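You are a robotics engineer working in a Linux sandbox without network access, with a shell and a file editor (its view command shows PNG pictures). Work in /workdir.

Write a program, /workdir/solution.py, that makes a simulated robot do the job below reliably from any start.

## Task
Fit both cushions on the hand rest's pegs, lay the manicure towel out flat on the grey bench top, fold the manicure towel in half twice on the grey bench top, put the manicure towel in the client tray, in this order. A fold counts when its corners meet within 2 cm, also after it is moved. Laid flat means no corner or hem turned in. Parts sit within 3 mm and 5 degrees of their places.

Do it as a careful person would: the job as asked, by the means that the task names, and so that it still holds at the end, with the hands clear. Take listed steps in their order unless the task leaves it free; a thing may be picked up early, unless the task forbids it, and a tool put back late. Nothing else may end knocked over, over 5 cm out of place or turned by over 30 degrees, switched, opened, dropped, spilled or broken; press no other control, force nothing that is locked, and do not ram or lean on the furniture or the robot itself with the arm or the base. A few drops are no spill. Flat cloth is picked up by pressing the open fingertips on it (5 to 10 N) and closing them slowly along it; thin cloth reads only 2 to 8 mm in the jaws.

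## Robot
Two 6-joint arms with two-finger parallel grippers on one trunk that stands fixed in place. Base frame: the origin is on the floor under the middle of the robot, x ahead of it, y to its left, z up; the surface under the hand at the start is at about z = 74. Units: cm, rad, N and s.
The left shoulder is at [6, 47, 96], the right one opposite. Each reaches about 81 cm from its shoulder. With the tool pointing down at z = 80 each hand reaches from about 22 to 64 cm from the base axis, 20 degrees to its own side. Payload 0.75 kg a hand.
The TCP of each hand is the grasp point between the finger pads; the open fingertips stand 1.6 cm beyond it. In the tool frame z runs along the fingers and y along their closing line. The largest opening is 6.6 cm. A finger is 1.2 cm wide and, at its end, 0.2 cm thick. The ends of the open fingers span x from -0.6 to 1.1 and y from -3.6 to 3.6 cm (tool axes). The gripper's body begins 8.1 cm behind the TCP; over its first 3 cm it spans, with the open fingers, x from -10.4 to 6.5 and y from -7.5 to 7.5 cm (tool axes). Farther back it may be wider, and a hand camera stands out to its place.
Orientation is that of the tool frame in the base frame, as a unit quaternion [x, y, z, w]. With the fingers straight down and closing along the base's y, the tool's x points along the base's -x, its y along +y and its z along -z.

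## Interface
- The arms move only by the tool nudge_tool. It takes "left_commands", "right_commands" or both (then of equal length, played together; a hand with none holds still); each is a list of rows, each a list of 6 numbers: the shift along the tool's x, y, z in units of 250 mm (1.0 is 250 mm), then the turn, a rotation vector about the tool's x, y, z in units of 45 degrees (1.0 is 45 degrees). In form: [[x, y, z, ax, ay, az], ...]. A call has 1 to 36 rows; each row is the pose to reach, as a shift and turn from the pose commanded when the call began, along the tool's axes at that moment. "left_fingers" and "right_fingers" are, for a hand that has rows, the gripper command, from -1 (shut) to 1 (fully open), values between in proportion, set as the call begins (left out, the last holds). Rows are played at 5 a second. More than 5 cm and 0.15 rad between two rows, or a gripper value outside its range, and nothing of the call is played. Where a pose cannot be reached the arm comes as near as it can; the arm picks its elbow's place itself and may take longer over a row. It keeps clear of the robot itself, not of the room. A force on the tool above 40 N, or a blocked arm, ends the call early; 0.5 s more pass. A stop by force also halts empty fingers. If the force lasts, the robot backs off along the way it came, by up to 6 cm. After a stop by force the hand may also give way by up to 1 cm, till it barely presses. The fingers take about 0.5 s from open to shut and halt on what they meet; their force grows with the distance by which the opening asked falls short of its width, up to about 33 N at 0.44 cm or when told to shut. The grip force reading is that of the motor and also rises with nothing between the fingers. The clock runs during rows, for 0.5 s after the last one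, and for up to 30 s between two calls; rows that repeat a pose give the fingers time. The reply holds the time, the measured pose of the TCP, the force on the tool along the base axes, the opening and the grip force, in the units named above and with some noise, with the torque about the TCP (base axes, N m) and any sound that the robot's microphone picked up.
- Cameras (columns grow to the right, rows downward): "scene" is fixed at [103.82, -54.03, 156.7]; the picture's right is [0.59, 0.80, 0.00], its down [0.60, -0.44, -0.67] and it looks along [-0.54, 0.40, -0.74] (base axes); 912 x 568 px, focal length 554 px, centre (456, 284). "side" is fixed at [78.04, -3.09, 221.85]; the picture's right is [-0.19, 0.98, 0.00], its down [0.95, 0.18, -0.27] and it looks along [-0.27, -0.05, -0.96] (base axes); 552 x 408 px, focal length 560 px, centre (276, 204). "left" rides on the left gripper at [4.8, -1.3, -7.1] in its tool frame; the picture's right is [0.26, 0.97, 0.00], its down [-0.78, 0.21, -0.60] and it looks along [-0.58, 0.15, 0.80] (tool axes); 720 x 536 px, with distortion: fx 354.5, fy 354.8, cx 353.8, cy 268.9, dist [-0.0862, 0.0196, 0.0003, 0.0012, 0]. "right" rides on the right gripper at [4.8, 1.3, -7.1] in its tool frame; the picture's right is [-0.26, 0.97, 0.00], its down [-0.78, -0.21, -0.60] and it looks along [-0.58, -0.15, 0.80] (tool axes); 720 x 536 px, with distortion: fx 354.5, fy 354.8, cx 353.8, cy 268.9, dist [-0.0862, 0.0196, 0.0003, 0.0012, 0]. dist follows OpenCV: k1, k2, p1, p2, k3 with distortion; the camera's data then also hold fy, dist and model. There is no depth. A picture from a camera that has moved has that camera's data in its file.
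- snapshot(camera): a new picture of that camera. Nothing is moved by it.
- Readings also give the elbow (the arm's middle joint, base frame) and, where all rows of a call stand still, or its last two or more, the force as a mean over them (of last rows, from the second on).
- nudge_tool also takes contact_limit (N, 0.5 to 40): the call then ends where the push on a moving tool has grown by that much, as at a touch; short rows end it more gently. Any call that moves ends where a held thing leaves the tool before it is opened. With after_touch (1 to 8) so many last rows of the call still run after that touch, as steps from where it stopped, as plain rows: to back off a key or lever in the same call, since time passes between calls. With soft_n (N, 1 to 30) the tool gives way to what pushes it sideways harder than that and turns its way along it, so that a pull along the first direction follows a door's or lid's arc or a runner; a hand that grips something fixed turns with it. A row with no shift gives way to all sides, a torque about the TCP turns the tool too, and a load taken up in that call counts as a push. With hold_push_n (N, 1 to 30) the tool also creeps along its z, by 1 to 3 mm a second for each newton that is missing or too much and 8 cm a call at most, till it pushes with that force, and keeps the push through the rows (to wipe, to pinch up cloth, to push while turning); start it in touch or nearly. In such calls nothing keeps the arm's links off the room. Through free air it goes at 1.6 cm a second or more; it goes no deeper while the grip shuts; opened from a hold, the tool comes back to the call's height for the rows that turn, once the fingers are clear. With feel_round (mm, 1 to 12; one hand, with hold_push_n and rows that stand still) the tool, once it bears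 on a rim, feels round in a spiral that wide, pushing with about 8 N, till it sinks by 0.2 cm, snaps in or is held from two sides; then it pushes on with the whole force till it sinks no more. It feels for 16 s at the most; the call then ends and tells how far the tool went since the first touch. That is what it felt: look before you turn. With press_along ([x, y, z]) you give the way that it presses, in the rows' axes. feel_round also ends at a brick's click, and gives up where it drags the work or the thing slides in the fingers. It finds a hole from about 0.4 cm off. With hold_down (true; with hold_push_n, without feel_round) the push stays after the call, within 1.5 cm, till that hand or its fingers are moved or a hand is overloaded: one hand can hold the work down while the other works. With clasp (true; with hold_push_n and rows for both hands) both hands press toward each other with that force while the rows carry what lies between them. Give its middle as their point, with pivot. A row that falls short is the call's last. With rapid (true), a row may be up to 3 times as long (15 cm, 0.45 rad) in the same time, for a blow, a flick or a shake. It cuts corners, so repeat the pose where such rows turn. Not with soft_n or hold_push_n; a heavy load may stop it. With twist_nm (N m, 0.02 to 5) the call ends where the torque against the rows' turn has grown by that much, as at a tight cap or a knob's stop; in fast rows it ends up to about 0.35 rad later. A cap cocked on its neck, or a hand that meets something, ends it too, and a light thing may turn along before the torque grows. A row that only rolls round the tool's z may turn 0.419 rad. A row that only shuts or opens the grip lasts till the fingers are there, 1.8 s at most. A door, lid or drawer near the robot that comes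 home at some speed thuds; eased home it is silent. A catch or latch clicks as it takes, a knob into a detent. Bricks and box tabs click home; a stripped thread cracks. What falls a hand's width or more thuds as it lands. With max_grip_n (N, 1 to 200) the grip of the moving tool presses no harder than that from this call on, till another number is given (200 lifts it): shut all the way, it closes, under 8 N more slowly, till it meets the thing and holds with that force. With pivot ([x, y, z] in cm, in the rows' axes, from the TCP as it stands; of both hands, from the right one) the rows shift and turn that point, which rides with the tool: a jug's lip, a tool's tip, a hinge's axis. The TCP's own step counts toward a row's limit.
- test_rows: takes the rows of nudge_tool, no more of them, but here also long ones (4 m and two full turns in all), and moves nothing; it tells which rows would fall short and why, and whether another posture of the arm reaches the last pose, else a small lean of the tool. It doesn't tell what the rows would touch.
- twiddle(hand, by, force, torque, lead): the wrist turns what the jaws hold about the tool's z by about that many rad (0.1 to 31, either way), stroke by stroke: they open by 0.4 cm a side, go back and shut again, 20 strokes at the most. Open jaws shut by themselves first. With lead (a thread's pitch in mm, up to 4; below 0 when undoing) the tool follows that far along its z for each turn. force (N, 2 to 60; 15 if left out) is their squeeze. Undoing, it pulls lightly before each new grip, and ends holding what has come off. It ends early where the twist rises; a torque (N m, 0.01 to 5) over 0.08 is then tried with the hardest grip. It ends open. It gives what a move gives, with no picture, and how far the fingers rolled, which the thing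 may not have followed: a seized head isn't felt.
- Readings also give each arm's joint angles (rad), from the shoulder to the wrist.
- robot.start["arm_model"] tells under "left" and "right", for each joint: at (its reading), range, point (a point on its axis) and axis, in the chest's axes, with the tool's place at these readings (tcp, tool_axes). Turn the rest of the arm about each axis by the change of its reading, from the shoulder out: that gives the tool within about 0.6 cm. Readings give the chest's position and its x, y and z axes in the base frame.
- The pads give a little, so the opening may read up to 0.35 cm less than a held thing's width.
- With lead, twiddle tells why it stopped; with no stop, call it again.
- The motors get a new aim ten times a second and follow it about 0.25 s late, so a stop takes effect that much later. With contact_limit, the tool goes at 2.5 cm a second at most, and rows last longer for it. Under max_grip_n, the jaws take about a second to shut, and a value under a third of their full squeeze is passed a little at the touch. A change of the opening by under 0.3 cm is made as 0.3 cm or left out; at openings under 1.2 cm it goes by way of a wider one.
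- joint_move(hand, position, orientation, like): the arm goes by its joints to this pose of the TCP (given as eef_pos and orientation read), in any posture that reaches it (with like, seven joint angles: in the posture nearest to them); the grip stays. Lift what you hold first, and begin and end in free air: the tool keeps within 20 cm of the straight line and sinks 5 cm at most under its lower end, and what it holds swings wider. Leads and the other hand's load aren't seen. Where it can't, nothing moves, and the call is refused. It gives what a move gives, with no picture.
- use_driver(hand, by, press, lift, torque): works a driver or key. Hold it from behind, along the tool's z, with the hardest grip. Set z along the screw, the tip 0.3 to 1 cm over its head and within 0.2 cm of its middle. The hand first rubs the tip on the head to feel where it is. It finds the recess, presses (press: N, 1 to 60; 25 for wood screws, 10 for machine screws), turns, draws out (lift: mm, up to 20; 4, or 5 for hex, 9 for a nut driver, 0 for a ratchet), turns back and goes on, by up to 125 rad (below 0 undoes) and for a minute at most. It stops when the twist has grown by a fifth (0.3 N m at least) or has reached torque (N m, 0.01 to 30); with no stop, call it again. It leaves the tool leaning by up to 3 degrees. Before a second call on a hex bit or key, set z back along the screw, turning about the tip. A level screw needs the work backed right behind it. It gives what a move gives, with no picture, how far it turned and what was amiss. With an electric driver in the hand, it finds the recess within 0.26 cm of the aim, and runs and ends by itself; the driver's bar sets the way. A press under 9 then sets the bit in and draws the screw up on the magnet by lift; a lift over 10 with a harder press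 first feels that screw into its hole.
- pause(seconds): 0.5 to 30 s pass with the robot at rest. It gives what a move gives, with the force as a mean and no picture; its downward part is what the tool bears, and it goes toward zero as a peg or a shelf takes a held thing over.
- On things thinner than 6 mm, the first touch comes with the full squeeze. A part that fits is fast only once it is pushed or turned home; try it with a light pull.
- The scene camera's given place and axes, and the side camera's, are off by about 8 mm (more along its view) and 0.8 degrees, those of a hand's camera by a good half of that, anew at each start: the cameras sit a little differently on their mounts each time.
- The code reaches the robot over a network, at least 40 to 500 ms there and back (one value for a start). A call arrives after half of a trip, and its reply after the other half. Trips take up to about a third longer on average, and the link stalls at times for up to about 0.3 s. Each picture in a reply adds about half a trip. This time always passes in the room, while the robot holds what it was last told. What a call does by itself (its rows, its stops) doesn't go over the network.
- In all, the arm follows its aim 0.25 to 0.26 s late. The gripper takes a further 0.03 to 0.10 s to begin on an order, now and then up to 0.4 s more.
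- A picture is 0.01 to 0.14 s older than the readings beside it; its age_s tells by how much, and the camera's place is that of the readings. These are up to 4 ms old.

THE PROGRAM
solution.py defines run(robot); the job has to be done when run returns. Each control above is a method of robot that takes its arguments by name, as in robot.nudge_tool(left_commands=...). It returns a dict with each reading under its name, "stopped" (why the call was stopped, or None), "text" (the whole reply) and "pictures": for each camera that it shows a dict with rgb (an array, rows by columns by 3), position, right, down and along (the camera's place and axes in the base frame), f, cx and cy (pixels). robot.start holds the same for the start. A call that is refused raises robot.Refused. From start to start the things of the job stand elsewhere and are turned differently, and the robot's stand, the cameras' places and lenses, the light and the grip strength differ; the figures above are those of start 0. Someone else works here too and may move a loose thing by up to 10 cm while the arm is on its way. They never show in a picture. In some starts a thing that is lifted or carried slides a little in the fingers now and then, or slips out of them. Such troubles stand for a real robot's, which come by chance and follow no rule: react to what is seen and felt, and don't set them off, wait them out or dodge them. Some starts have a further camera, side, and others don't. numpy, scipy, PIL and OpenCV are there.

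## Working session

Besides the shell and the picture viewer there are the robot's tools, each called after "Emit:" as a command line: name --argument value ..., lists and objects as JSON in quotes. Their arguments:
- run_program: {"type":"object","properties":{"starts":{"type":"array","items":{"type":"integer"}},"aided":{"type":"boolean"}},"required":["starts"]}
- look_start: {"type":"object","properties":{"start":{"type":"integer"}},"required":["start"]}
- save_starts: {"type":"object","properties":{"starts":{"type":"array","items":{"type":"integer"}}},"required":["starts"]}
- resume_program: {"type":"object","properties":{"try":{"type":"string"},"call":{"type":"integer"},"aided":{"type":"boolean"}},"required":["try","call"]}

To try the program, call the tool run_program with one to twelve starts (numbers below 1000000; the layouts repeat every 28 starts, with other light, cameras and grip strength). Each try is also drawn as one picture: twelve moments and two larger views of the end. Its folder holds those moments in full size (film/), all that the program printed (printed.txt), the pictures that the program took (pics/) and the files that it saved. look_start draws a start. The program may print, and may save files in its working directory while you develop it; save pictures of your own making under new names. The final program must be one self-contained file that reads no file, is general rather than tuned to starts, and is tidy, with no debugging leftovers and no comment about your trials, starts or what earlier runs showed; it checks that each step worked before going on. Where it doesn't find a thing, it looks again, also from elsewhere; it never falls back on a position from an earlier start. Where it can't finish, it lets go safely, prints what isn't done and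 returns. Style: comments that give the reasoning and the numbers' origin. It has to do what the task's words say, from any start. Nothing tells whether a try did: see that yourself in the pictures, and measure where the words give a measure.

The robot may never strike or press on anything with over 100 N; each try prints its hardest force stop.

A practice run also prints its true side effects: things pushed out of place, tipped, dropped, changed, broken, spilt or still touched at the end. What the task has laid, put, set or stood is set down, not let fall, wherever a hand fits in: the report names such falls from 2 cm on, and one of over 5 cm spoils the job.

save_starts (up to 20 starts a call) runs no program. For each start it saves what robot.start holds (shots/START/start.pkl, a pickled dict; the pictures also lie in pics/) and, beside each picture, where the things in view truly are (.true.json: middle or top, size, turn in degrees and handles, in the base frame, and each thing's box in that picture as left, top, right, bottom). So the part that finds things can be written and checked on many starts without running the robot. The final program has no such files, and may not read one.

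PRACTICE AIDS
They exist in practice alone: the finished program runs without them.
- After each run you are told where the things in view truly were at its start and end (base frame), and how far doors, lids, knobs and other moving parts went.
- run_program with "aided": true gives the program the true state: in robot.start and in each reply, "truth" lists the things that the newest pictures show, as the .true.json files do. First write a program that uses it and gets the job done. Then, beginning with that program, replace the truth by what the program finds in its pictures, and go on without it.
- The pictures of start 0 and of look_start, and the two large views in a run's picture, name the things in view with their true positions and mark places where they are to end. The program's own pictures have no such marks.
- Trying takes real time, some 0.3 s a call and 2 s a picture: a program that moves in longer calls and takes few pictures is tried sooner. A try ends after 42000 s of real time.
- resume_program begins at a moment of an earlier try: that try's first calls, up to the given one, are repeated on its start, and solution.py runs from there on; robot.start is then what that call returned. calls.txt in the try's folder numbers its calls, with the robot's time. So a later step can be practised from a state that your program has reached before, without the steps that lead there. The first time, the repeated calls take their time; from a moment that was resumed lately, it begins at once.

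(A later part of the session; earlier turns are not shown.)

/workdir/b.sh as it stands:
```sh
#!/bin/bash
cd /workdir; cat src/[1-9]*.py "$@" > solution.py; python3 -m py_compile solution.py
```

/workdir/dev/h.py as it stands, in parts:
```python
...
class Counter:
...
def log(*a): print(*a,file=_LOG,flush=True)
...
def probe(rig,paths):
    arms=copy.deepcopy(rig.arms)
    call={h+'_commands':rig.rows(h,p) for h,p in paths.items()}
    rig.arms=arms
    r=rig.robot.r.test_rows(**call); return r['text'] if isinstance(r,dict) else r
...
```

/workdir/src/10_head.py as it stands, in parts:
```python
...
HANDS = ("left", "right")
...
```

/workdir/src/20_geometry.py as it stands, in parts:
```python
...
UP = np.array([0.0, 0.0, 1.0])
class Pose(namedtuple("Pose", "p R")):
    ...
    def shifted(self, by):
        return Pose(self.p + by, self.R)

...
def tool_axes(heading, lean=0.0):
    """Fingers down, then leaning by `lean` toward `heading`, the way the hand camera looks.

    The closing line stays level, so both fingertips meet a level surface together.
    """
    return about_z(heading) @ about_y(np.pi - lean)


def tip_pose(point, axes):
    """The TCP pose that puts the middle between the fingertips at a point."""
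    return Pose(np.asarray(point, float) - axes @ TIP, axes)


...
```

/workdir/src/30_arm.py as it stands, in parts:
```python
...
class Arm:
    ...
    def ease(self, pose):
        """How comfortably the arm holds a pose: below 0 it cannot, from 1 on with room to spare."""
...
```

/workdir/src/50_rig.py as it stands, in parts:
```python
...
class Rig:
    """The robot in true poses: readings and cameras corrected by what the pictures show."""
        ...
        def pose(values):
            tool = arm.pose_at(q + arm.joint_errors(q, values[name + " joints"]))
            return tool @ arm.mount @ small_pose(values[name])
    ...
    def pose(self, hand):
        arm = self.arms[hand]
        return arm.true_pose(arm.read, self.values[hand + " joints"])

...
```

```bash
cd /workdir; for s in 7; do R=runs/072_start$s; echo "#### $R"; cut -c1-190 $R/log.txt | sed -n '/checkpoint cush/,/^Traceback/p' | grep -v "^  shut\|^tray\|route\|spotted\|wall\|slid\|^hang"; done
```

```text
#### runs/072_start7
== checkpoint cush call 122
heap right [ 37. -23.]
  press right [-0.14  0.02  0.53] level 0.9 roll 0.3 head 33 lean 0
fetched n145 t194 w556 jaws 6.59 6.59 | (30.1 4.9 0.1) (24.9 -5.1 0.1) (37.4 -3.2 0.2) (35.4 2.9 0.1) open 0.19 top 5.3 D 5.66 12.64 11.27 6.42 10.90 13.20
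heap left [35.  8.]
  press left [-0.05  0.06  0.87] level -1.5 roll -1.8 head -52 lean 0
trailed n165 t232 w808 jaws 0.44 6.59 | (24.7 33.0 0.1) (23.0 22.3 1.3) (42.0 31.3 0.1) (35.7 35.6 1.0) open 0.21 top 5.0
trail 0 [23.57 23.83] 17.3
 tip left [22.74 21.56] -133
  press left [-0.33  0.31  0.27] level -2.3 roll -1.9 head -133 lean 0
trailed n200 t300 w1198 jaws 0.22 6.55 | (35.1 6.2 0.1) (32.2 39.1 5.2) (37.0 25.9 0.1) (24.4 6.1 0.1) open 0.42 top 5.2
trail 1 [22.75  4.39] 35.7
 tip left [21.97  3.84] -170
  press left [0.01 0.04 0.42] level 1.3 roll 0.8 head 10 lean 0
trailed n223 t344 w1409 jaws 0.26 6.55 | (39.0 37.4 6.5) (33.1 4.9 0.1) (31.9 2.8 1.1) (29.4 36.2 1.6) open 0.39 top 6.5 D 10.84 2.62 33.65 33.50 35.73 31.55
trail 2 [33.26  3.31] 36.0
 tip right [33.14  2.73] -94
  press right [-0.17 -0.3   0.76] level 0.5 roll -0.0 head 86 lean 20
== checkpoint diag call 236
  stretch 33.3 -> 33.9 [10.7  9.6  6.1] [0.26, 0.3]
  up n241 t378 w1673 jaws 0.26 0.30 | (36.5 2.4 34.2) (28.2 -20.8 20.9) (30.8 -23.7 38.3) (31.0 8.5 34.1) open 0.23 top 40.5
  lay start n246 t388 w1723 jaws 0.26 0.30 | (51.0 3.5 20.8) (47.2 -20.5 7.3) (49.0 -23.4 24.9) (47.9 8.4 22.0) open 0.23 top 27.1 D 5.92 17.93 27.80 31.95 27.28 32.43
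  laid n249 t393 w1753 jaws 0.26 0.30 | (32.4 4.7 0.2) (37.7 -21.9 0.1) (23.3 -23.5 3.4) (22.4 6.6 1.5) open 0.5 top 5.7
  flap scene left [14.88  2.21]
  flap scene right [15.6  -9.76]
  flap side left [14.6   2.17]
  flap side right [15.4  -9.87]
  stretch 32.5 -> 32.9 [4.3 4.7 6.1] [0.26, 0.3]
  up n256 t403 w1822 jaws 0.26 0.30 | (30.5 0.5 32.3) (30.4 -16.8 21.6) (30.5 -17.3 38.7) (30.5 -0.3 36.0) open 0.17 top 41.0 D 3.79 17.11 20.34 17.21 18.92 21.90
  lay start n261 t413 w1891 jaws 0.26 0.30 | (49.2 3.2 21.3) (47.5 -20.2 7.8) (49.1 -22.8 24.7) (47.5 7.5 22.0) open 0.22 top 26.9 D 4.68 17.17 27.07 30.46 26.22 31.13
  laid n264 t418 w1938 jaws 0.26 0.30 | (32.7 4.3 0.2) (36.2 -20.7 1.2) (23.0 -22.9 3.3) (22.2 6.7 1.2) open 0.47 top 5.6
  flap scene left [15.2   2.09]
  flap scene right [15.74 -5.26]
  flap side left [14.9   2.11]
  flap side right [15.58 -5.53]
== checkpoint M call 266
upper right
 tip right [ 41.   -18.34] -88
  press right [-0.14 -0.06  0.35] level 1.2 roll 0.6 head -268 lean 0
adjacent n282 t446 w2143 jaws 0.26 0.18 | (32.7 4.4 0.2) (39.9 -21.1 0.1) (21.0 -22.3 0.6) (22.1 6.7 1.1) open 0.52 top 3.4
  stretch 29.0 -> 29.4 [ 9.5 10.3  7.7] [0.26, 0.15]
  up n287 t455 w2206 jaws 0.26 0.15 | (35.0 0.0 33.5) (32.1 -22.7 31.2) (26.2 -15.7 9.3) (28.9 5.6 36.2) open 0.25 top 37.3
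  lay start n292 t463 w2273 jaws 0.26 0.15 | (24.5 0.3 23.7) (22.1 -22.5 22.0) (17.3 -15.9 -0.4) (19.2 5.0 27.0) open 0.24 top 28.0
  laid n295 t467 w2307 jaws 0.26 0.15 | (49.2 0.9 1.5) (44.2 -22.8 1.3) (21.0 -15.9 0.1) (44.1 6.1 5.8) open 0.63 top 6.4
  patch [42.61 -6.71] -23.2 [25.22 38.48] 943 [-8.02 -6.71 -0.18  0.39  2.73] flaw 7.93
sheet False n302 t474 w2329 jaws 6.59 6.59 | (59.4 7.4 0.7) (44.2 -24.9 0.9) (21.0 -16.0 0.1) (44.7 9.2 2.9) open 0.77 top 3.3
  patch [45.89 -8.12] -31.5 [27.6 39.8] 262 [-1.22 -0.84  0.02  1.77  2.47] flaw 2.19
== checkpoint rough0 call 302
 tip left [46.74 11.7 ] 115
  press left [-0.06  0.01  0.4 ] level -0.2 roll -0.7 head -65 lean 5
 tip right [ 21.95 -16.12] -169
  press right [0.13 0.15 0.37] level 0.3 roll 0.1 head 11 lean 0
  stretch 32.5 -> 32.9 [4.8 4.9 6.4] [0.93, 0.3]
  up n331 t527 w2740 jaws 0.93 0.30 | (31.5 13.6 15.8) (32.8 -22.5 17.3) (29.7 -24.0 35.9) (29.6 11.9 35.6) open 0.19 top 37.8
  lay start n336 t536 w2817 jaws 0.93 0.30 | (21.5 13.3 5.9) (23.2 -22.9 7.8) (19.7 -23.8 26.4) (20.5 12.3 25.7) open 0.19 top 28.1
  laid n339 t540 w2854 jaws 0.93 0.30 | (27.7 13.0 0.1) (34.4 -23.8 1.6) (44.8 -23.9 4.4) (44.8 12.0 4.3) open 0.69 top 6.4
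  patch [36.86 -6.07] 4.4 [27.03 38.52] 1001 [-6.86 -5.66 -0.04  0.64  1.54] flaw 6.63
sheet False n346 t546 w2868 jaws 6.51 6.59 | (27.7 13.0 0.1) (34.4 -23.8 1.6) (46.7 -24.8 0.1) (42.6 12.1 0.3) open 0.71 top 2.8
  patch [44.57 -5.56] 7.0 [27.6 39.8] 317 [-1.6  -1.13 -0.03  0.38  0.53] flaw 1.38
== checkpoint rough1 call 346
  patch [43.56 -6.32] 3.3 [27.6 39.8] 205 [-0.07 -0.06 -0.    0.06  0.1 ] flaw 0.07
  patch [41.92 -3.17] 15.1 [27.6 39.8] 112 [-0.76 -0.63 -0.    0.41  0.62] flaw 0.58
  press left [-0.11 -0.02  0.33] level 0.2 roll 0.2 head -83 lean 0
  press right [-0.05  0.02  0.41] level -0.7 roll -0.9 head -263 lean 0
  pinched n366 t576 w3092 jaws 0.22 0.22 | (29.9 13.4 0.1) (35.5 -24.5 1.4) (45.5 -24.9 0.2) (40.8 12.3 0.3) open 0.63 top 2.7
  up n368 t580 w3131 jaws 0.22 0.22 | (39.7 13.9 25.5) (39.5 -24.3 27.3) (44.0 -25.3 4.6) (42.6 12.9 4.6) open 0.11 top 28.5
  lay start n373 t589 w3198 jaws 0.22 0.22 | (53.5 13.4 20.3) (53.0 -24.1 22.4) (56.3 -25.0 0.1) (56.7 12.8 0.3) open 0.11 top 23.8
  laid n376 t594 w3228 jaws 0.22 0.22 | (29.5 13.8 0.3) (29.7 -24.5 2.2) (53.4 -25.5 0.8) (52.8 13.5 0.1) open 0.86 top 3.2
  down n378 t596 w3246 jaws 0.22 0.22 | (30.3 13.8 0.1) (31.0 -25.1 1.4) (53.6 -25.5 0.7) (53.0 13.4 0.1) open 0.85 top 2.1
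  patch [37.01 -6.37] -0.1 [27.71 39.77] 1052 [-0.58 -0.26  0.    0.36  0.5 ] flaw 0.52
sheet True n387 t607 w3312 jaws 6.59 6.59 | (22.4 13.7 0.1) (24.1 -24.5 1.5) (50.0 -25.5 0.7) (49.6 13.5 0.1) open 1.0 top 1.5
== checkpoint flat call 387
  patch [37.14 -6.35] 0.2 [27.71 39.77] 505 [-0.34 -0.31  0.01  0.31  0.37] flaw 0.35
  patch [36.82 -6.37] 0.6 [27.71 39.77] 547 [-0.72 -0.23  0.01  0.22  0.28] flaw 0.49
  press left [-0.03 -0.05  0.3 ] level 0.2 roll -0.0 head -90 lean 0
  press right [-0.15 -0.09  0.35] level -0.2 roll -0.2 head 90 lean 0
  hanging n409 t642 w3541 jaws 0.22 0.22 | (36.7 13.7 6.2) (35.2 -24.6 7.5) (37.9 -25.7 6.0) (37.0 13.2 6.2) open 0.08 top 19.8 D 0.58 3.28 38.35 38.91 39.42 37.87
  lay start n413 t648 w3584 jaws 0.22 0.22 | (49.3 14.1 1.3) (47.8 -24.2 2.6) (50.3 -25.3 1.2) (49.4 13.6 1.3) open 0.09 top 14.8 D 0.51 3.07 38.35 38.91 39.41 37.86
  laid n416 t652 w3615 jaws 0.22 0.22 | (40.7 14.4 0.1) (40.1 -23.6 0.1) (41.9 -25.1 1.0) (41.2 14.0 0.2) open 0.48 top 2.1 D 0.65 2.51 38.00 39.11 39.53 37.62
  patch [35.6  -5.97] 0.4 [13.99 40.03] 1257 [-0.24 -0.2  -0.    0.32  0.41] flaw 0.41
strip n423 t664 w3664 jaws 6.59 6.51 | (40.9 14.3 0.1) (40.1 -23.6 0.1) (41.9 -25.1 1.0) (41.3 13.8 0.2) open 0.52 top 1.3 D 0.65 2.51 37.91 38.91 39.42 37.42
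== checkpoint strip call 423
  press right [-0.02  0.09  0.66] level 0.4 roll 0.4 head 0 lean 15
  press left [-0.76  0.02  4.04] level -0.6 roll -0.5 head -180 lean 25
  pinched n453 t703 w3875 jaws 0.00 0.37 | (43.4 12.0 0.2) (42.1 -21.8 0.1) (44.0 -23.1 0.9) (43.5 11.6 0.2) open 0.48 top 2.5 D 0.41 2.44 33.83 34.71 35.11 33.43
  patch [36.55 -6.19] -2.0 [13.97 38.36] 1277 [-1.63 -1.04 -0.01  1.04  1.76] flaw 1.72
strip n462 t718 w3923 jaws 6.59 6.59 | (43.3 12.2 0.1) (42.0 -22.1 0.1) (43.9 -23.4 0.9) (43.5 11.8 0.2) open 0.49 top 2.4 D 0.46 2.44 34.32 35.21 35.61 33.93
OVER the first fold's corners do not meet
over n463 t718 w3924 jaws 6.59 6.59 | (43.3 12.2 0.1) (42.0 -22.1 0.1) (43.9 -23.4 0.9) (43.5 11.8 0.2) open 0.49 top 2.4 D 0.46 2.44 34.32 35.21 35.61 33.93
Traceback (most recent call last):
```

```bash
cd /workdir; ls runs/072_start0/pics | grep png | grep -v 000_ | cat -n | awk '{printf "%s:%s ",$1,$2}' | tail -c 900; ./crop.sh 072_start0 6 35 70
```

```text
 22:062_left.png 23:068_left.png 24:070_left.png 25:071_scene.png 26:073_left.png 27:075_left.png 28:078_left.png 29:084_left.png 30:089_left.png 31:090_scene.png 32:096_left.png 33:102_left.png 34:105_left.png 35:107_scene.png 36:108_scene.png 37:111_left.png 38:128_scene.png 39:130_right.png 40:131_scene.png 41:132_scene.png 42:134_right.png 43:139_scene.png 44:147_right.png 45:148_scene.png 46:153_left.png 47:171_scene.png 48:173_right.png 49:174_scene.png 50:179_left.png 51:194_scene.png 52:196_right.png 53:197_scene.png 54:199_right.png 55:216_scene.png 56:221_scene.png 57:224_scene.png 58:225_scene.png 59:226_side.png 60:231_scene.png 61:236_scene.png 62:239_scene.png 63:240_scene.png 64:241_side.png 65:247_left.png 66:258_scene.png 67:263_scene.png 68:268_scene.png 69:271_scene.png 70:276_left.png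 71:277_right.png 72:278_scene.png 73:280_left.png 74:293_right.png 75:294_scene.png 
```

View /workdir/v/a.png

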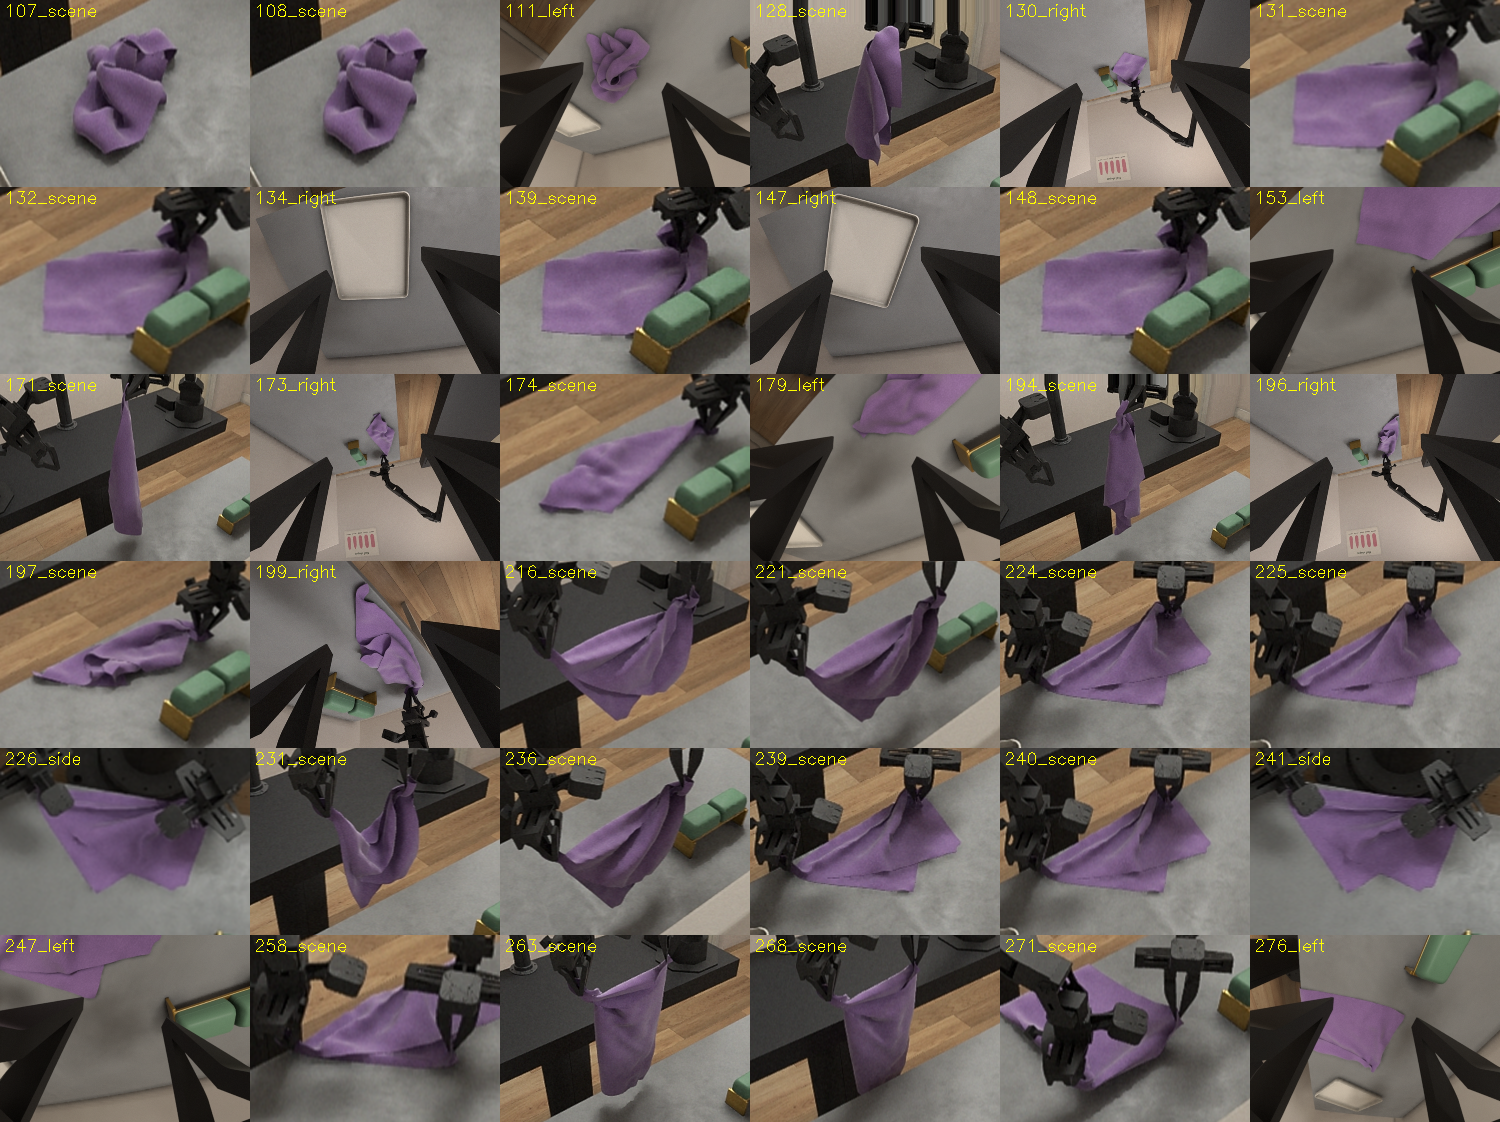

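```bash
cd /workdir; grep -h "^hang" runs/072_start*/log.txt | cut -c1-170; ls runs/072_start4/pics | grep png | grep -v 000_ | cat -n | awk '{printf "%s:%s ",$1,$2}' | tail -c 1100; ./crop.sh 072_start4 6 54 95
```

```text
hang n107 t155 w435 jaws 0.29 6.59 | (45.9 -11.4 44.5) (45.5 -12.1 27.2) (46.9 -16.4 23.7) (52.9 -14.1 41.5) open 0.12 top 53.2 D 8.08 5.72 17.32 18.92 21.42 16.22
hang n145 t222 w846 jaws 0.29 6.56 | (42.9 -8.6 4.0) (44.9 -16.8 26.5) (43.1 -11.2 51.1) (41.7 -16.4 14.6) open 0.11 top 51.1
hang n166 t266 w1077 jaws 0.35 6.56 | (43.0 -10.4 49.8) (47.7 -13.6 19.6) (41.0 -14.6 8.1) (45.1 -5.9 28.8) open 0.09 top 51.0
hang n140 t223 w728 jaws 0.63 6.57 | (41.8 -11.4 41.9) (37.8 -15.8 42.5) (42.2 -20.7 35.4) (44.5 -10.9 39.3) open 0.11 top 53.7 D 3.78 9.68 5.98 10.80 11.35 8.90
hang n177 t298 w1173 jaws 0.24 6.60 | (39.9 -10.1 3.7) (44.1 -19.9 26.4) (38.6 -11.7 51.6) (32.7 -12.5 14.4) open 0.09 top 51.6
hang n162 t225 w757 jaws 0.44 6.59 | (31.9 -13.7 34.9) (24.3 -15.7 31.5) (37.1 -14.9 42.5) (35.4 -14.8 48.7) open 0.12 top 53.0
hang n197 t293 w1158 jaws 0.48 6.55 | (35.3 -9.1 14.2) (30.4 -10.3 51.7) (33.1 -12.3 26.0) (26.7 -12.9 4.8) open 0.15 top 51.7
hang n220 t337 w1359 jaws 0.26 6.55 | (34.6 -15.9 45.5) (28.1 -10.7 10.9) (35.8 -12.4 14.4) (28.1 -14.7 49.3) open 0.07 top 51.3
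79_left.png 27:082_left.png 28:084_left.png 29:092_left.png 30:098_left.png 31:099_scene.png 32:112_left.png 33:117_left.png 34:120_left.png 35:123_scene.png 36:124_scene.png 37:125_scene.png 38:128_right.png 39:148_scene.png 40:149_scene.png 41:152_left.png 42:167_scene.png 43:169_right.png 44:170_scene.png 45:171_scene.png 46:173_right.png 47:176_scene.png 48:184_right.png 49:185_scene.png 50:190_left.png 51:207_scene.png 52:209_right.png 53:210_scene.png 54:212_right.png 55:227_scene.png 56:232_scene.png 57:235_scene.png 58:236_scene.png 59:237_side.png 60:242_scene.png 61:247_scene.png 62:250_scene.png 63:251_scene.png 64:252_side.png 65:257_right.png 66:270_scene.png 67:275_scene.png 68:280_scene.png 69:283_scene.png 70:288_left.png 71:289_right.png 72:290_scene.png 73:292_left.png 74:305_right.png 75:321_scene.png 76:326_scene.png 77:329_scene.png 78:334_left.png 79:335_right.png 80:336_scene.png 81:338_left.png 82:350_right.png 83:366_scene.png 84:371_scene.png 85:374_scene.png 86:379_left.png 87:380_right.png 88:381_scene.png 89:400_scene.png 90:407_left.png 91:408_right.png 
```

View /workdir/v/a.png

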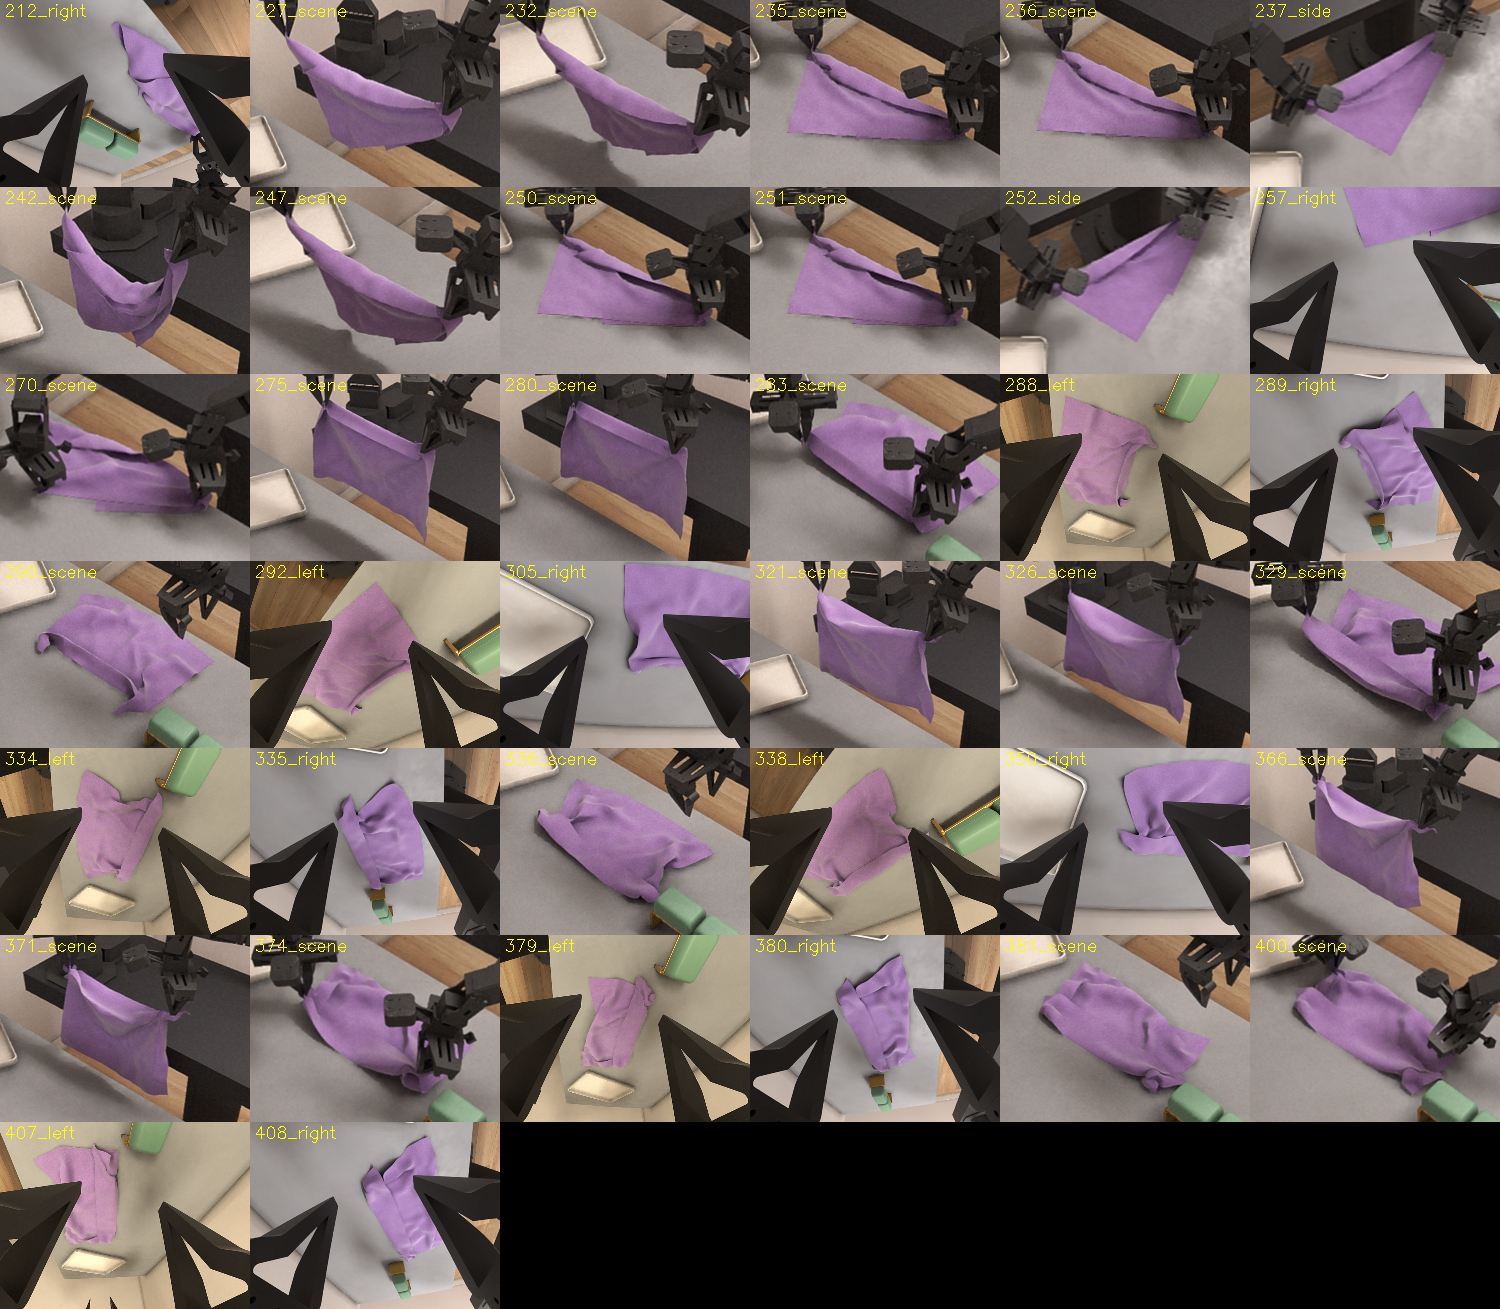

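```bash
cd /workdir; ls runs/072_start7/pics | grep png | grep -v 000_ | cat -n | awk '{printf "%s:%s ",$1,$2}' | tail -c 1300; ./crop.sh 072_start7 6 47 88
```

```text
31:089_left.png 32:094_left.png 33:095_scene.png 34:115_left.png 35:116_scene.png 36:133_left.png 37:137_left.png 38:140_left.png 39:142_scene.png 40:143_scene.png 41:144_scene.png 42:147_right.png 43:168_scene.png 44:169_scene.png 45:172_left.png 46:187_scene.png 47:189_right.png 48:190_scene.png 49:191_scene.png 50:193_right.png 51:196_scene.png 52:203_right.png 53:204_scene.png 54:209_left.png 55:224_scene.png 56:226_right.png 57:227_scene.png 58:232_left.png 59:249_scene.png 60:251_right.png 61:252_scene.png 62:254_right.png 63:271_scene.png 64:276_scene.png 65:279_scene.png 66:280_scene.png 67:281_side.png 68:286_scene.png 69:291_scene.png 70:294_scene.png 71:295_scene.png 72:296_side.png 73:301_right.png 74:313_scene.png 75:318_scene.png 76:323_scene.png 77:326_scene.png 78:331_left.png 79:332_right.png 80:333_scene.png 81:335_left.png 82:347_right.png 83:363_scene.png 84:368_scene.png 85:371_scene.png 86:376_left.png 87:377_right.png 88:378_scene.png 89:399_scene.png 90:401_scene.png 91:406_scene.png 92:409_scene.png 93:411_scene.png 94:418_left.png 95:419_right.png 96:420_scene.png 97:443_scene.png 98:447_scene.png 99:450_scene.png 100:455_left.png 101:456_right.png 102:457_scene.png 103:488_scene.png 104:495_left.png 105:496_right.png 106:497_scene.png 107:498_scene.png 
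```

View /workdir/v/a.png

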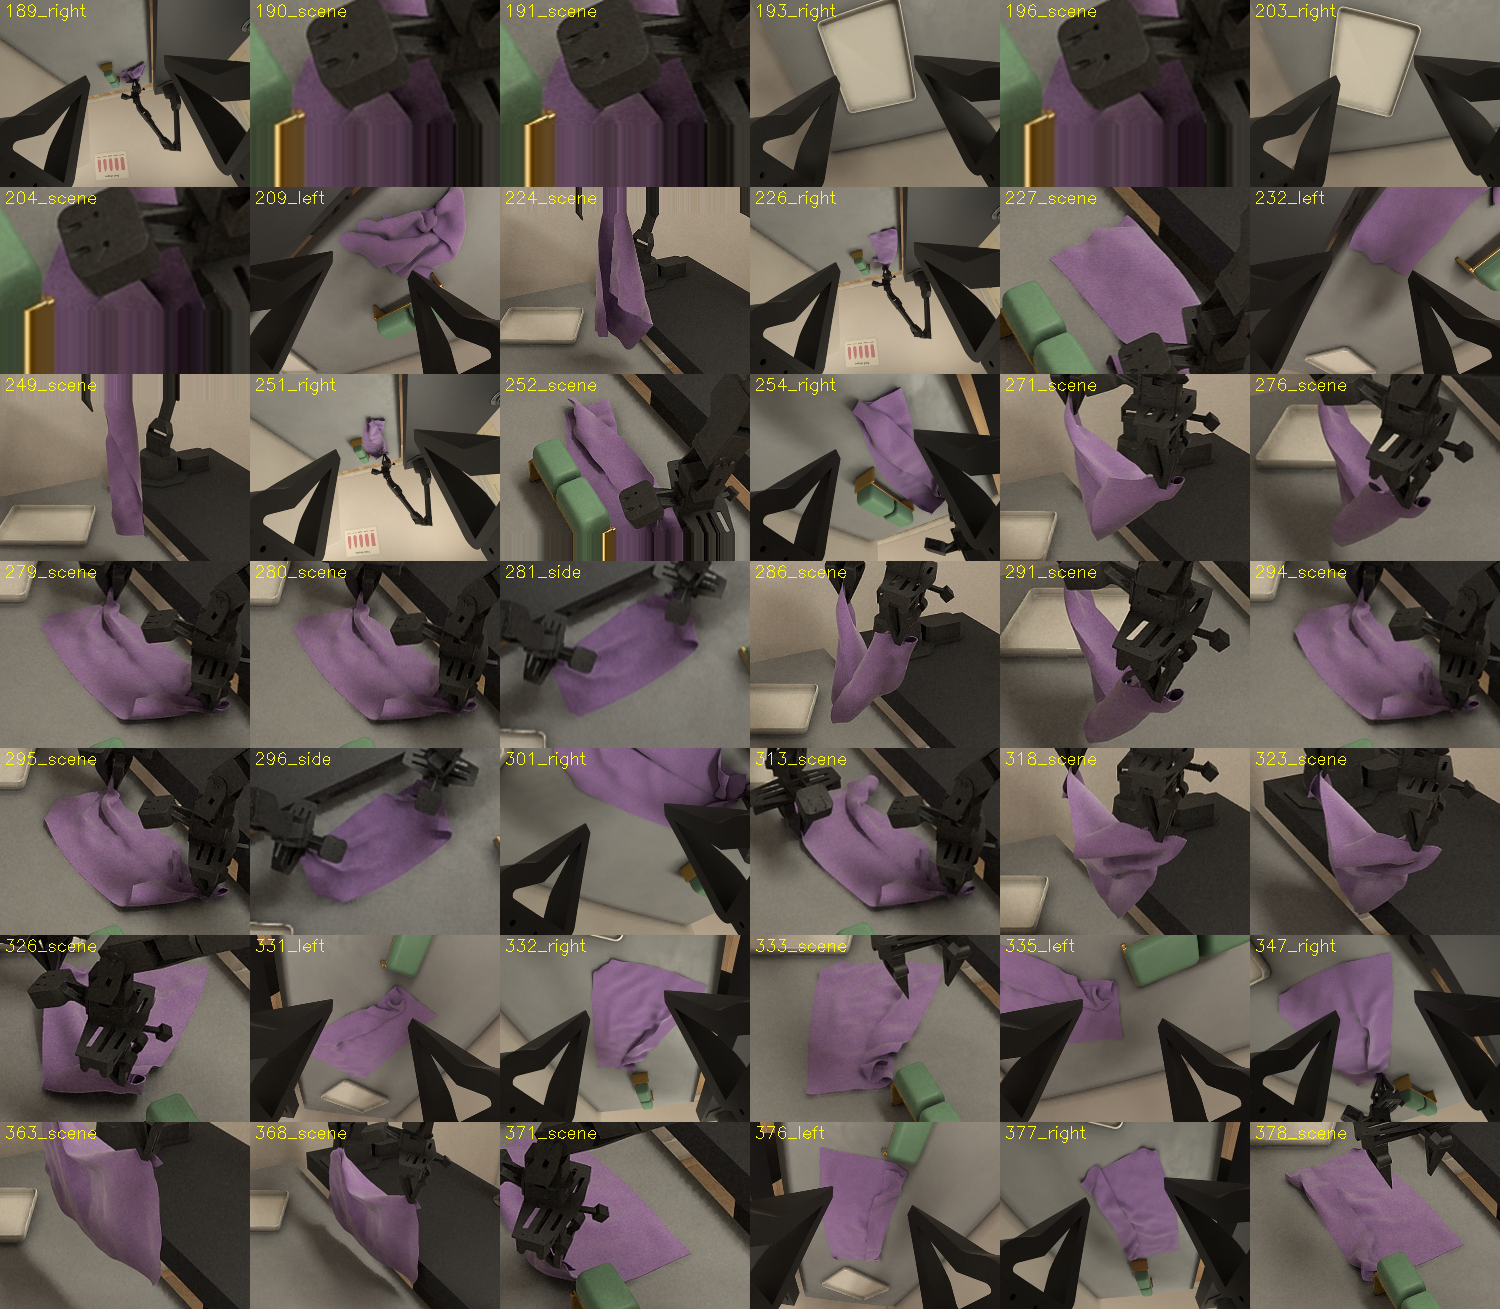

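```bash
cd /workdir; ./crop.sh 072_start7 5 86 107; grep -n "" runs/072_start7/calls.txt | sed -n '430,446p' | cut -c1-220
```

```text
430:430 676.8 s nudge_tool
431:431 677.8 s nudge_tool
432:432 678.8 s nudge_tool
433:433 679.8 s nudge_tool
434:434 682.0 s nudge_tool
435:435 682.8 s nudge_tool
436:436 683.6 s nudge_tool
437:437 684.4 s nudge_tool
438:438 685.2 s nudge_tool
439:439 686.0 s nudge_tool
440:440 686.8 s nudge_tool
441:441 687.8 s nudge_tool
442:442 688.6 s nudge_tool
443:443 689.4 s nudge_tool
444:444 690.2 s nudge_tool
445:445 694.2 s nudge_tool
446:446 696.2 s nudge_tool
```

View /workdir/v/a.png

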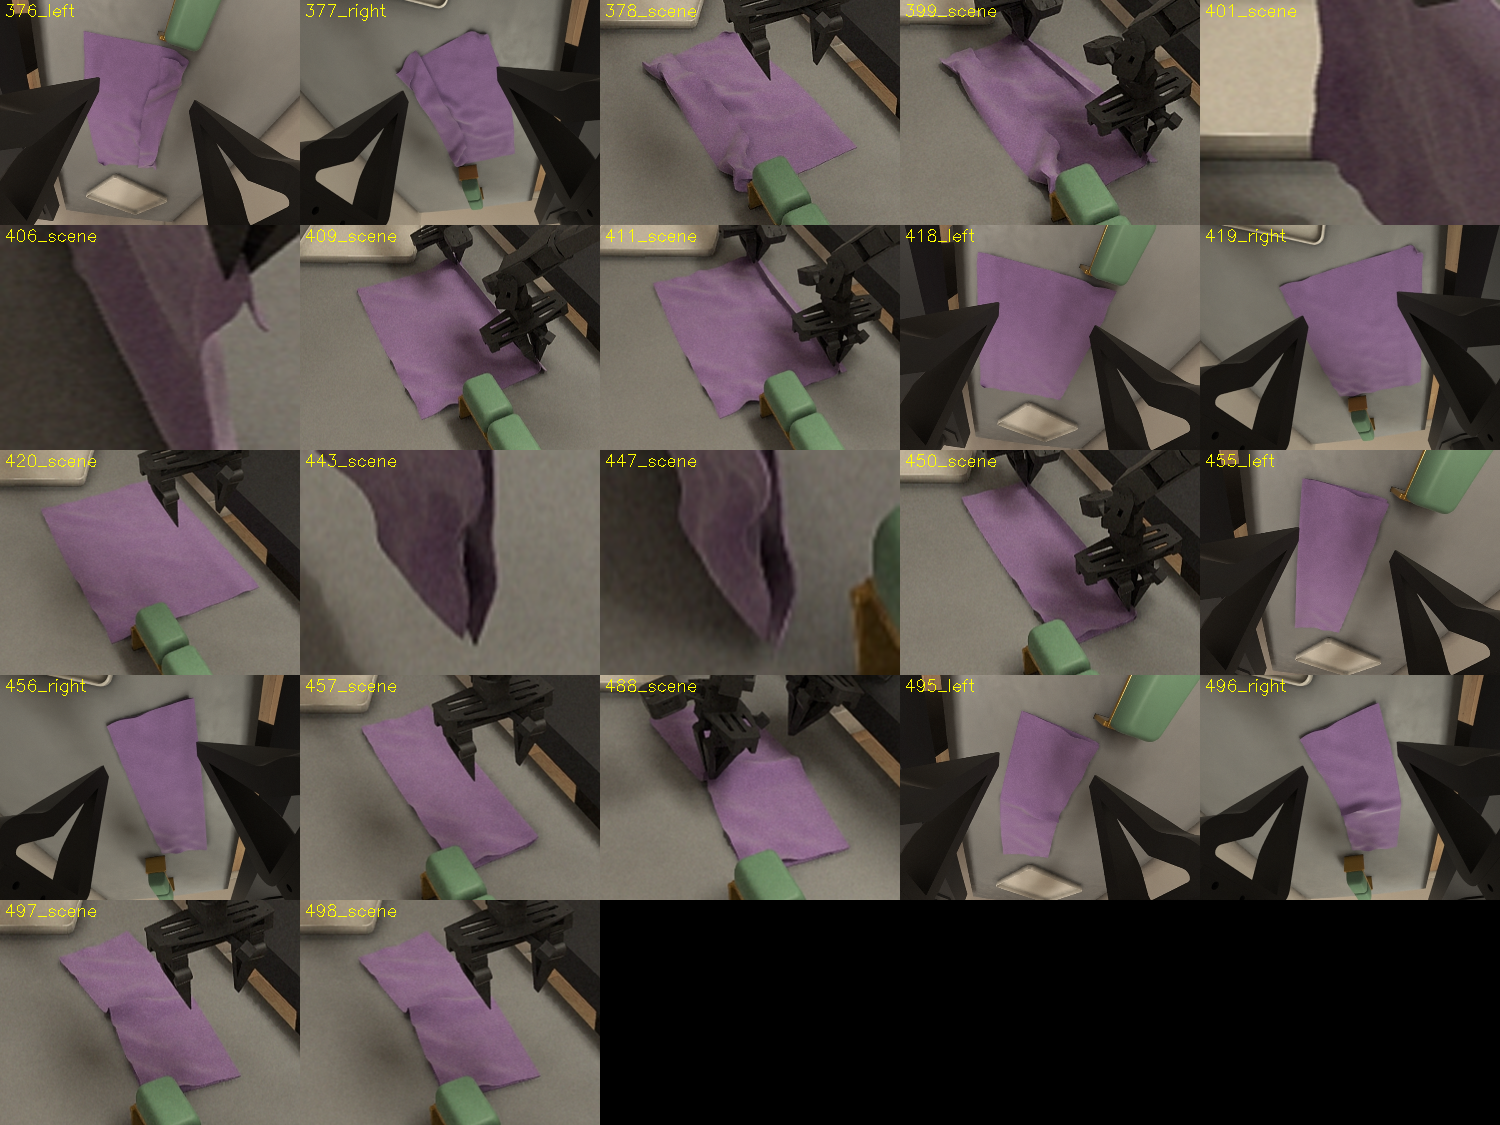

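```bash
cd /workdir; cat > dev/p1.py <<'P'
import re
@guarded
def run(robot):
    rig=Rig(Counter(robot))
    for h in HANDS: rig.values[h+' joints']*=0
    def t(hand,pose):
        up=pose.shifted(6*UP); r=probe(rig,{hand:[up,pose]}); return r
    for x,y,l in ((30.15,-6.4,25),(30.15,-4,15)):
        log(x,y,l,t('left',tip_pose([x,y,74],tool_axes(np.pi,-np.radians(l)))))
    log(t('left',tip_pose([25,24,74],tool_axes(np.radians(-133)))))
    log(t('left',tip_pose([22,12,73.5],tool_axes(np.radians(-90)))))
    log(t('right',tip_pose([22,-24,73.5],tool_axes(np.radians(90)))))
    def short(r): return 'x' if 'short' in r and 'no row' not in r.lower() and 'none' not in r.lower() else '.'
    for y in (-4,-6.4):
      for l in (10,15,20,25):
        for x in (28,30,32,34):
            r=t('left',tip_pose([x,y,73.6],tool_axes(np.pi,-np.radians(l)))); log('L',x,y,l,'%.2f'%rig.arms['left'].ease(tip_pose([x,y,73.6],tool_axes(np.pi,-np.radians(l)))),r[:150].replace('\n',' '))
P
./b.sh dev/h.py dev/p1.py; python3 - <<'P'
import cv2,numpy as np
a=cv2.imread('/workdir/runs/072_start7/pics/419_right.png'); b=cv2.imread('/workdir/runs/072_start7/pics/418_left.png'); c=cv2.imread('/workdir/runs/072_start7/pics/420_scene.png')
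def z(i,x,y,r=50): return cv2.resize(cv2.convertScaleAbs(i[max(y-r,0):max(y-r,0)+2*r,x-r:x+r],alpha=1.5),(370,370),interpolation=cv2.INTER_CUBIC)
cv2.imwrite('/workdir/v/a.png',np.hstack([z(a,510,70),z(a,210,150),z(b,200,80),z(b,500,160)]))
P
```

```text
(no output)
```

Emit:
run_program --starts '[7]' --aided true

```text
start 7: the program ran to its end; ended at 4 s after 37 calls; force stops 0; side effects: none; picture: runs/073_start7/film.png
truly, at the start (base frame, cm): cushion middle [32.0, 28.7, 75.8], turned -72.0 degrees; cushion middle [36.6, 6.5, 75.8], turned -4.0 degrees; manicure towel middle [37.4, -17.9, 76.1], its own corners [[38.6, -9.6, 74.1], [26.7, -15.4, 75.0], [45.4, -26.3, 74.1], [40.7, -11.5, 76.3]], 26% lying open; grey bench top top [48.0, -10.0, 74.0], turned -90.0 degrees; tray top [48.5, -47.3, 74.4], turned -93.0 degrees; hand rest middle [44.0, 24.5, 77.1], turned -90.0 degrees
truly, at the end (base frame, cm): cushion middle [32.0, 28.7, 75.8], turned -72.0 degrees; cushion middle [36.6, 6.5, 75.8], turned -4.0 degrees; manicure towel middle [37.4, -17.9, 76.1], its own corners [[38.6, -9.6, 74.1], [26.7, -15.4, 75.0], [45.4, -26.3, 74.1], [40.7, -11.5, 76.3]], 26% lying open; grey bench top top [48.0, -10.0, 74.0], turned -90.0 degrees; tray top [48.5, -47.3, 74.4], turned -93.0 degrees; hand rest middle [44.0, 24.5, 77.1], turned -90.0 degrees
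```

```bash
cd /workdir; cut -c1-420 runs/073_start7/log.txt
```

```text
30.15 -6.4 25 left hand would fall short: row 1, 2 (row 1: joint 6 at its end (1 is at the shoulder); short by 10.7 cm and 1.292 rad; no clear posture reaches the last pose from here; it does with the tool turned by [-0.332, 0.367, -0.157] rad about the base axes)
30.15 -4 15 left hand would fall short: row 1, 2 (row 1: joint 6 at its end (1 is at the shoulder); short by 9.2 cm and 1.222 rad; no clear posture reaches the last pose from here; it does with the tool turned by [-0.175, 0.192, -0.052] rad about the base axes)
every row is in reach
left hand would fall short: row 1, 2 (row 1: the arm would meet the robot's body; short by 1.1 cm and 0.087 rad; no clear posture reaches the last pose from here; it does with the tool turned by [0.0, 0.524, 0.0] rad about the base axes)
right hand would fall short: row 1, 2 (row 1: the arm would meet the robot's body; short by 0.5 cm and 0.035 rad; no clear posture reaches the last pose from here; it does with the tool turned by [0.0, 0.524, 0.0] rad about the base axes)
L 28 -4 10 0.69 left hand would fall short: row 1, 2 (row 1: joint 6 at its end (1 is at the shoulder); short by 9.5 cm and 1.204 rad; no clear posture reaches the la
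L 30 -4 10 0.56 left hand would fall short: row 1, 2 (row 1: joint 6 at its end (1 is at the shoulder); short by 9.2 cm and 1.187 rad; no clear posture reaches the la
L 32 -4 10 0.41 left hand would fall short: row 1, 2 (row 1: joint 6 at its end (1 is at the shoulder); short by 8.9 cm and 1.169 rad; another posture of the arm reac
L 34 -4 10 0.24 left hand would fall short: row 1, 2 (row 1: joint 6 at its end (1 is at the shoulder); short by 8.7 cm and 1.152 rad; another posture of the arm reac
L 28 -4 15 0.75 left hand would fall short: row 1, 2 (row 1: joint 6 at its end (1 is at the shoulder); short by 9.9 cm and 1.239 rad; no clear posture reaches the la
L 30 -4 15 0.63 left hand would fall short: row 1, 2 (row 1: joint 6 at its end (1 is at the shoulder); short by 9.4 cm and 1.222 rad; no clear posture reaches the la
L 32 -4 15 0.51 left hand would fall short: row 1, 2 (row 1: joint 6 at its end (1 is at the shoulder); short by 9.2 cm and 1.204 rad; no clear posture reaches the la
L 34 -4 15 0.36 left hand would fall short: row 1, 2 (row 1: joint 6 at its end (1 is at the shoulder); short by 9.0 cm and 1.187 rad; another posture of the arm reac
L 28 -4 20 0.77 left hand would fall short: row 1, 2 (row 1: joint 6 at its end (1 is at the shoulder); short by 10.2 cm and 1.274 rad; no clear posture reaches the l
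L 30 -4 20 0.68 left hand would fall short: row 1, 2 (row 1: joint 6 at its end (1 is at the shoulder); short by 9.8 cm and 1.239 rad; no clear posture reaches the la
L 32 -4 20 0.56 left hand would fall short: row 1, 2 (row 1: joint 6 at its end (1 is at the shoulder); short by 9.6 cm and 1.222 rad; no clear posture reaches the la
L 34 -4 20 0.43 left hand would fall short: row 1, 2 (row 1: joint 6 at its end (1 is at the shoulder); short by 9.2 cm and 1.204 rad; another posture of the arm reac
L 28 -4 25 0.77 left hand would fall short: row 1, 2 (row 1: joint 6 at its end (1 is at the shoulder); short by 10.5 cm and 1.309 rad; no clear posture reaches the l
L 30 -4 25 0.68 left hand would fall short: row 1, 2 (row 1: joint 6 at its end (1 is at the shoulder); short by 10.2 cm and 1.292 rad; no clear posture reaches the l
L 32 -4 25 0.58 left hand would fall short: row 1, 2 (row 1: joint 6 at its end (1 is at the shoulder); short by 9.9 cm and 1.257 rad; no clear posture reaches the la
L 34 -4 25 0.47 left hand would fall short: row 1, 2 (row 1: joint 6 at its end (1 is at the shoulder); short by 9.6 cm and 1.239 rad; another posture of the arm reac
L 28 -6.4 10 0.24 left hand would fall short: row 1, 2 (row 1: joint 6 at its end (1 is at the shoulder); short by 10.2 cm and 1.222 rad; no clear posture reaches the l
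L 30 -6.4 10 0.09 left hand would fall short: row 1, 2 (row 1: joint 6 at its end (1 is at the shoulder); short by 9.9 cm and 1.204 rad; no clear posture reaches the la
L 32 -6.4 10 -0.10 left hand would fall short: row 1, 2 (row 1: joint 6 at its end (1 is at the shoulder); short by 9.6 cm and 1.187 rad; another posture of the arm reac
L 34 -6.4 10 -0.33 left hand would fall short: row 1, 2 (row 1: joint 6 at its end (1 is at the shoulder); short by 9.4 cm and 1.152 rad; another posture of the arm reac
L 28 -6.4 15 0.32 left hand would fall short: row 1, 2 (row 1: joint 6 at its end (1 is at the shoulder); short by 10.6 cm and 1.239 rad; no clear posture reaches the l
L 30 -6.4 15 0.19 left hand would fall short: row 1, 2 (row 1: joint 6 at its end (1 is at the shoulder); short by 10.3 cm and 1.222 rad; no clear posture reaches the l
L 32 -6.4 15 0.03 left hand would fall short: row 1, 2 (row 1: joint 6 at its end (1 is at the shoulder); short by 9.8 cm and 1.204 rad; no clear posture reaches the la
L 34 -6.4 15 -0.16 left hand would fall short: row 1, 2 (row 1: joint 6 at its end (1 is at the shoulder); short by 9.7 cm and 1.187 rad; another posture of the arm reac
L 28 -6.4 20 0.36 left hand would fall short: row 1, 2 (row 1: joint 6 at its end (1 is at the shoulder); short by 10.9 cm and 1.274 rad; no clear posture reaches the l
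L 30 -6.4 20 0.25 left hand would fall short: row 1, 2 (row 1: joint 6 at its end (1 is at the shoulder); short by 10.5 cm and 1.257 rad; no clear posture reaches the l
L 32 -6.4 20 0.11 left hand would fall short: row 1, 2 (row 1: joint 6 at its end (1 is at the shoulder); short by 10.3 cm and 1.239 rad; no clear posture reaches the l
L 34 -6.4 20 -0.04 left hand would fall short: row 1, 2 (row 1: joint 6 at its end (1 is at the shoulder); short by 9.9 cm and 1.222 rad; another posture of the arm reac
L 28 -6.4 25 0.36 left hand would fall short: row 1, 2 (row 1: joint 6 at its end (1 is at the shoulder); short by 11.2 cm and 1.309 rad; no clear posture reaches the l
L 30 -6.4 25 0.27 left hand would fall short: row 1, 2 (row 1: joint 6 at its end (1 is at the shoulder); short by 10.9 cm and 1.292 rad; no clear posture reaches the l
L 32 -6.4 25 0.15 left hand would fall short: row 1, 2 (row 1: joint 6 at its end (1 is at the shoulder); short by 10.6 cm and 1.274 rad; no clear posture reaches the l
L 34 -6.4 25 0.02 left hand would fall short: row 1, 2 (row 1: joint 6 at its end (1 is at the shoulder); short by 10.4 cm and 1.239 rad; another posture of the arm rea
```

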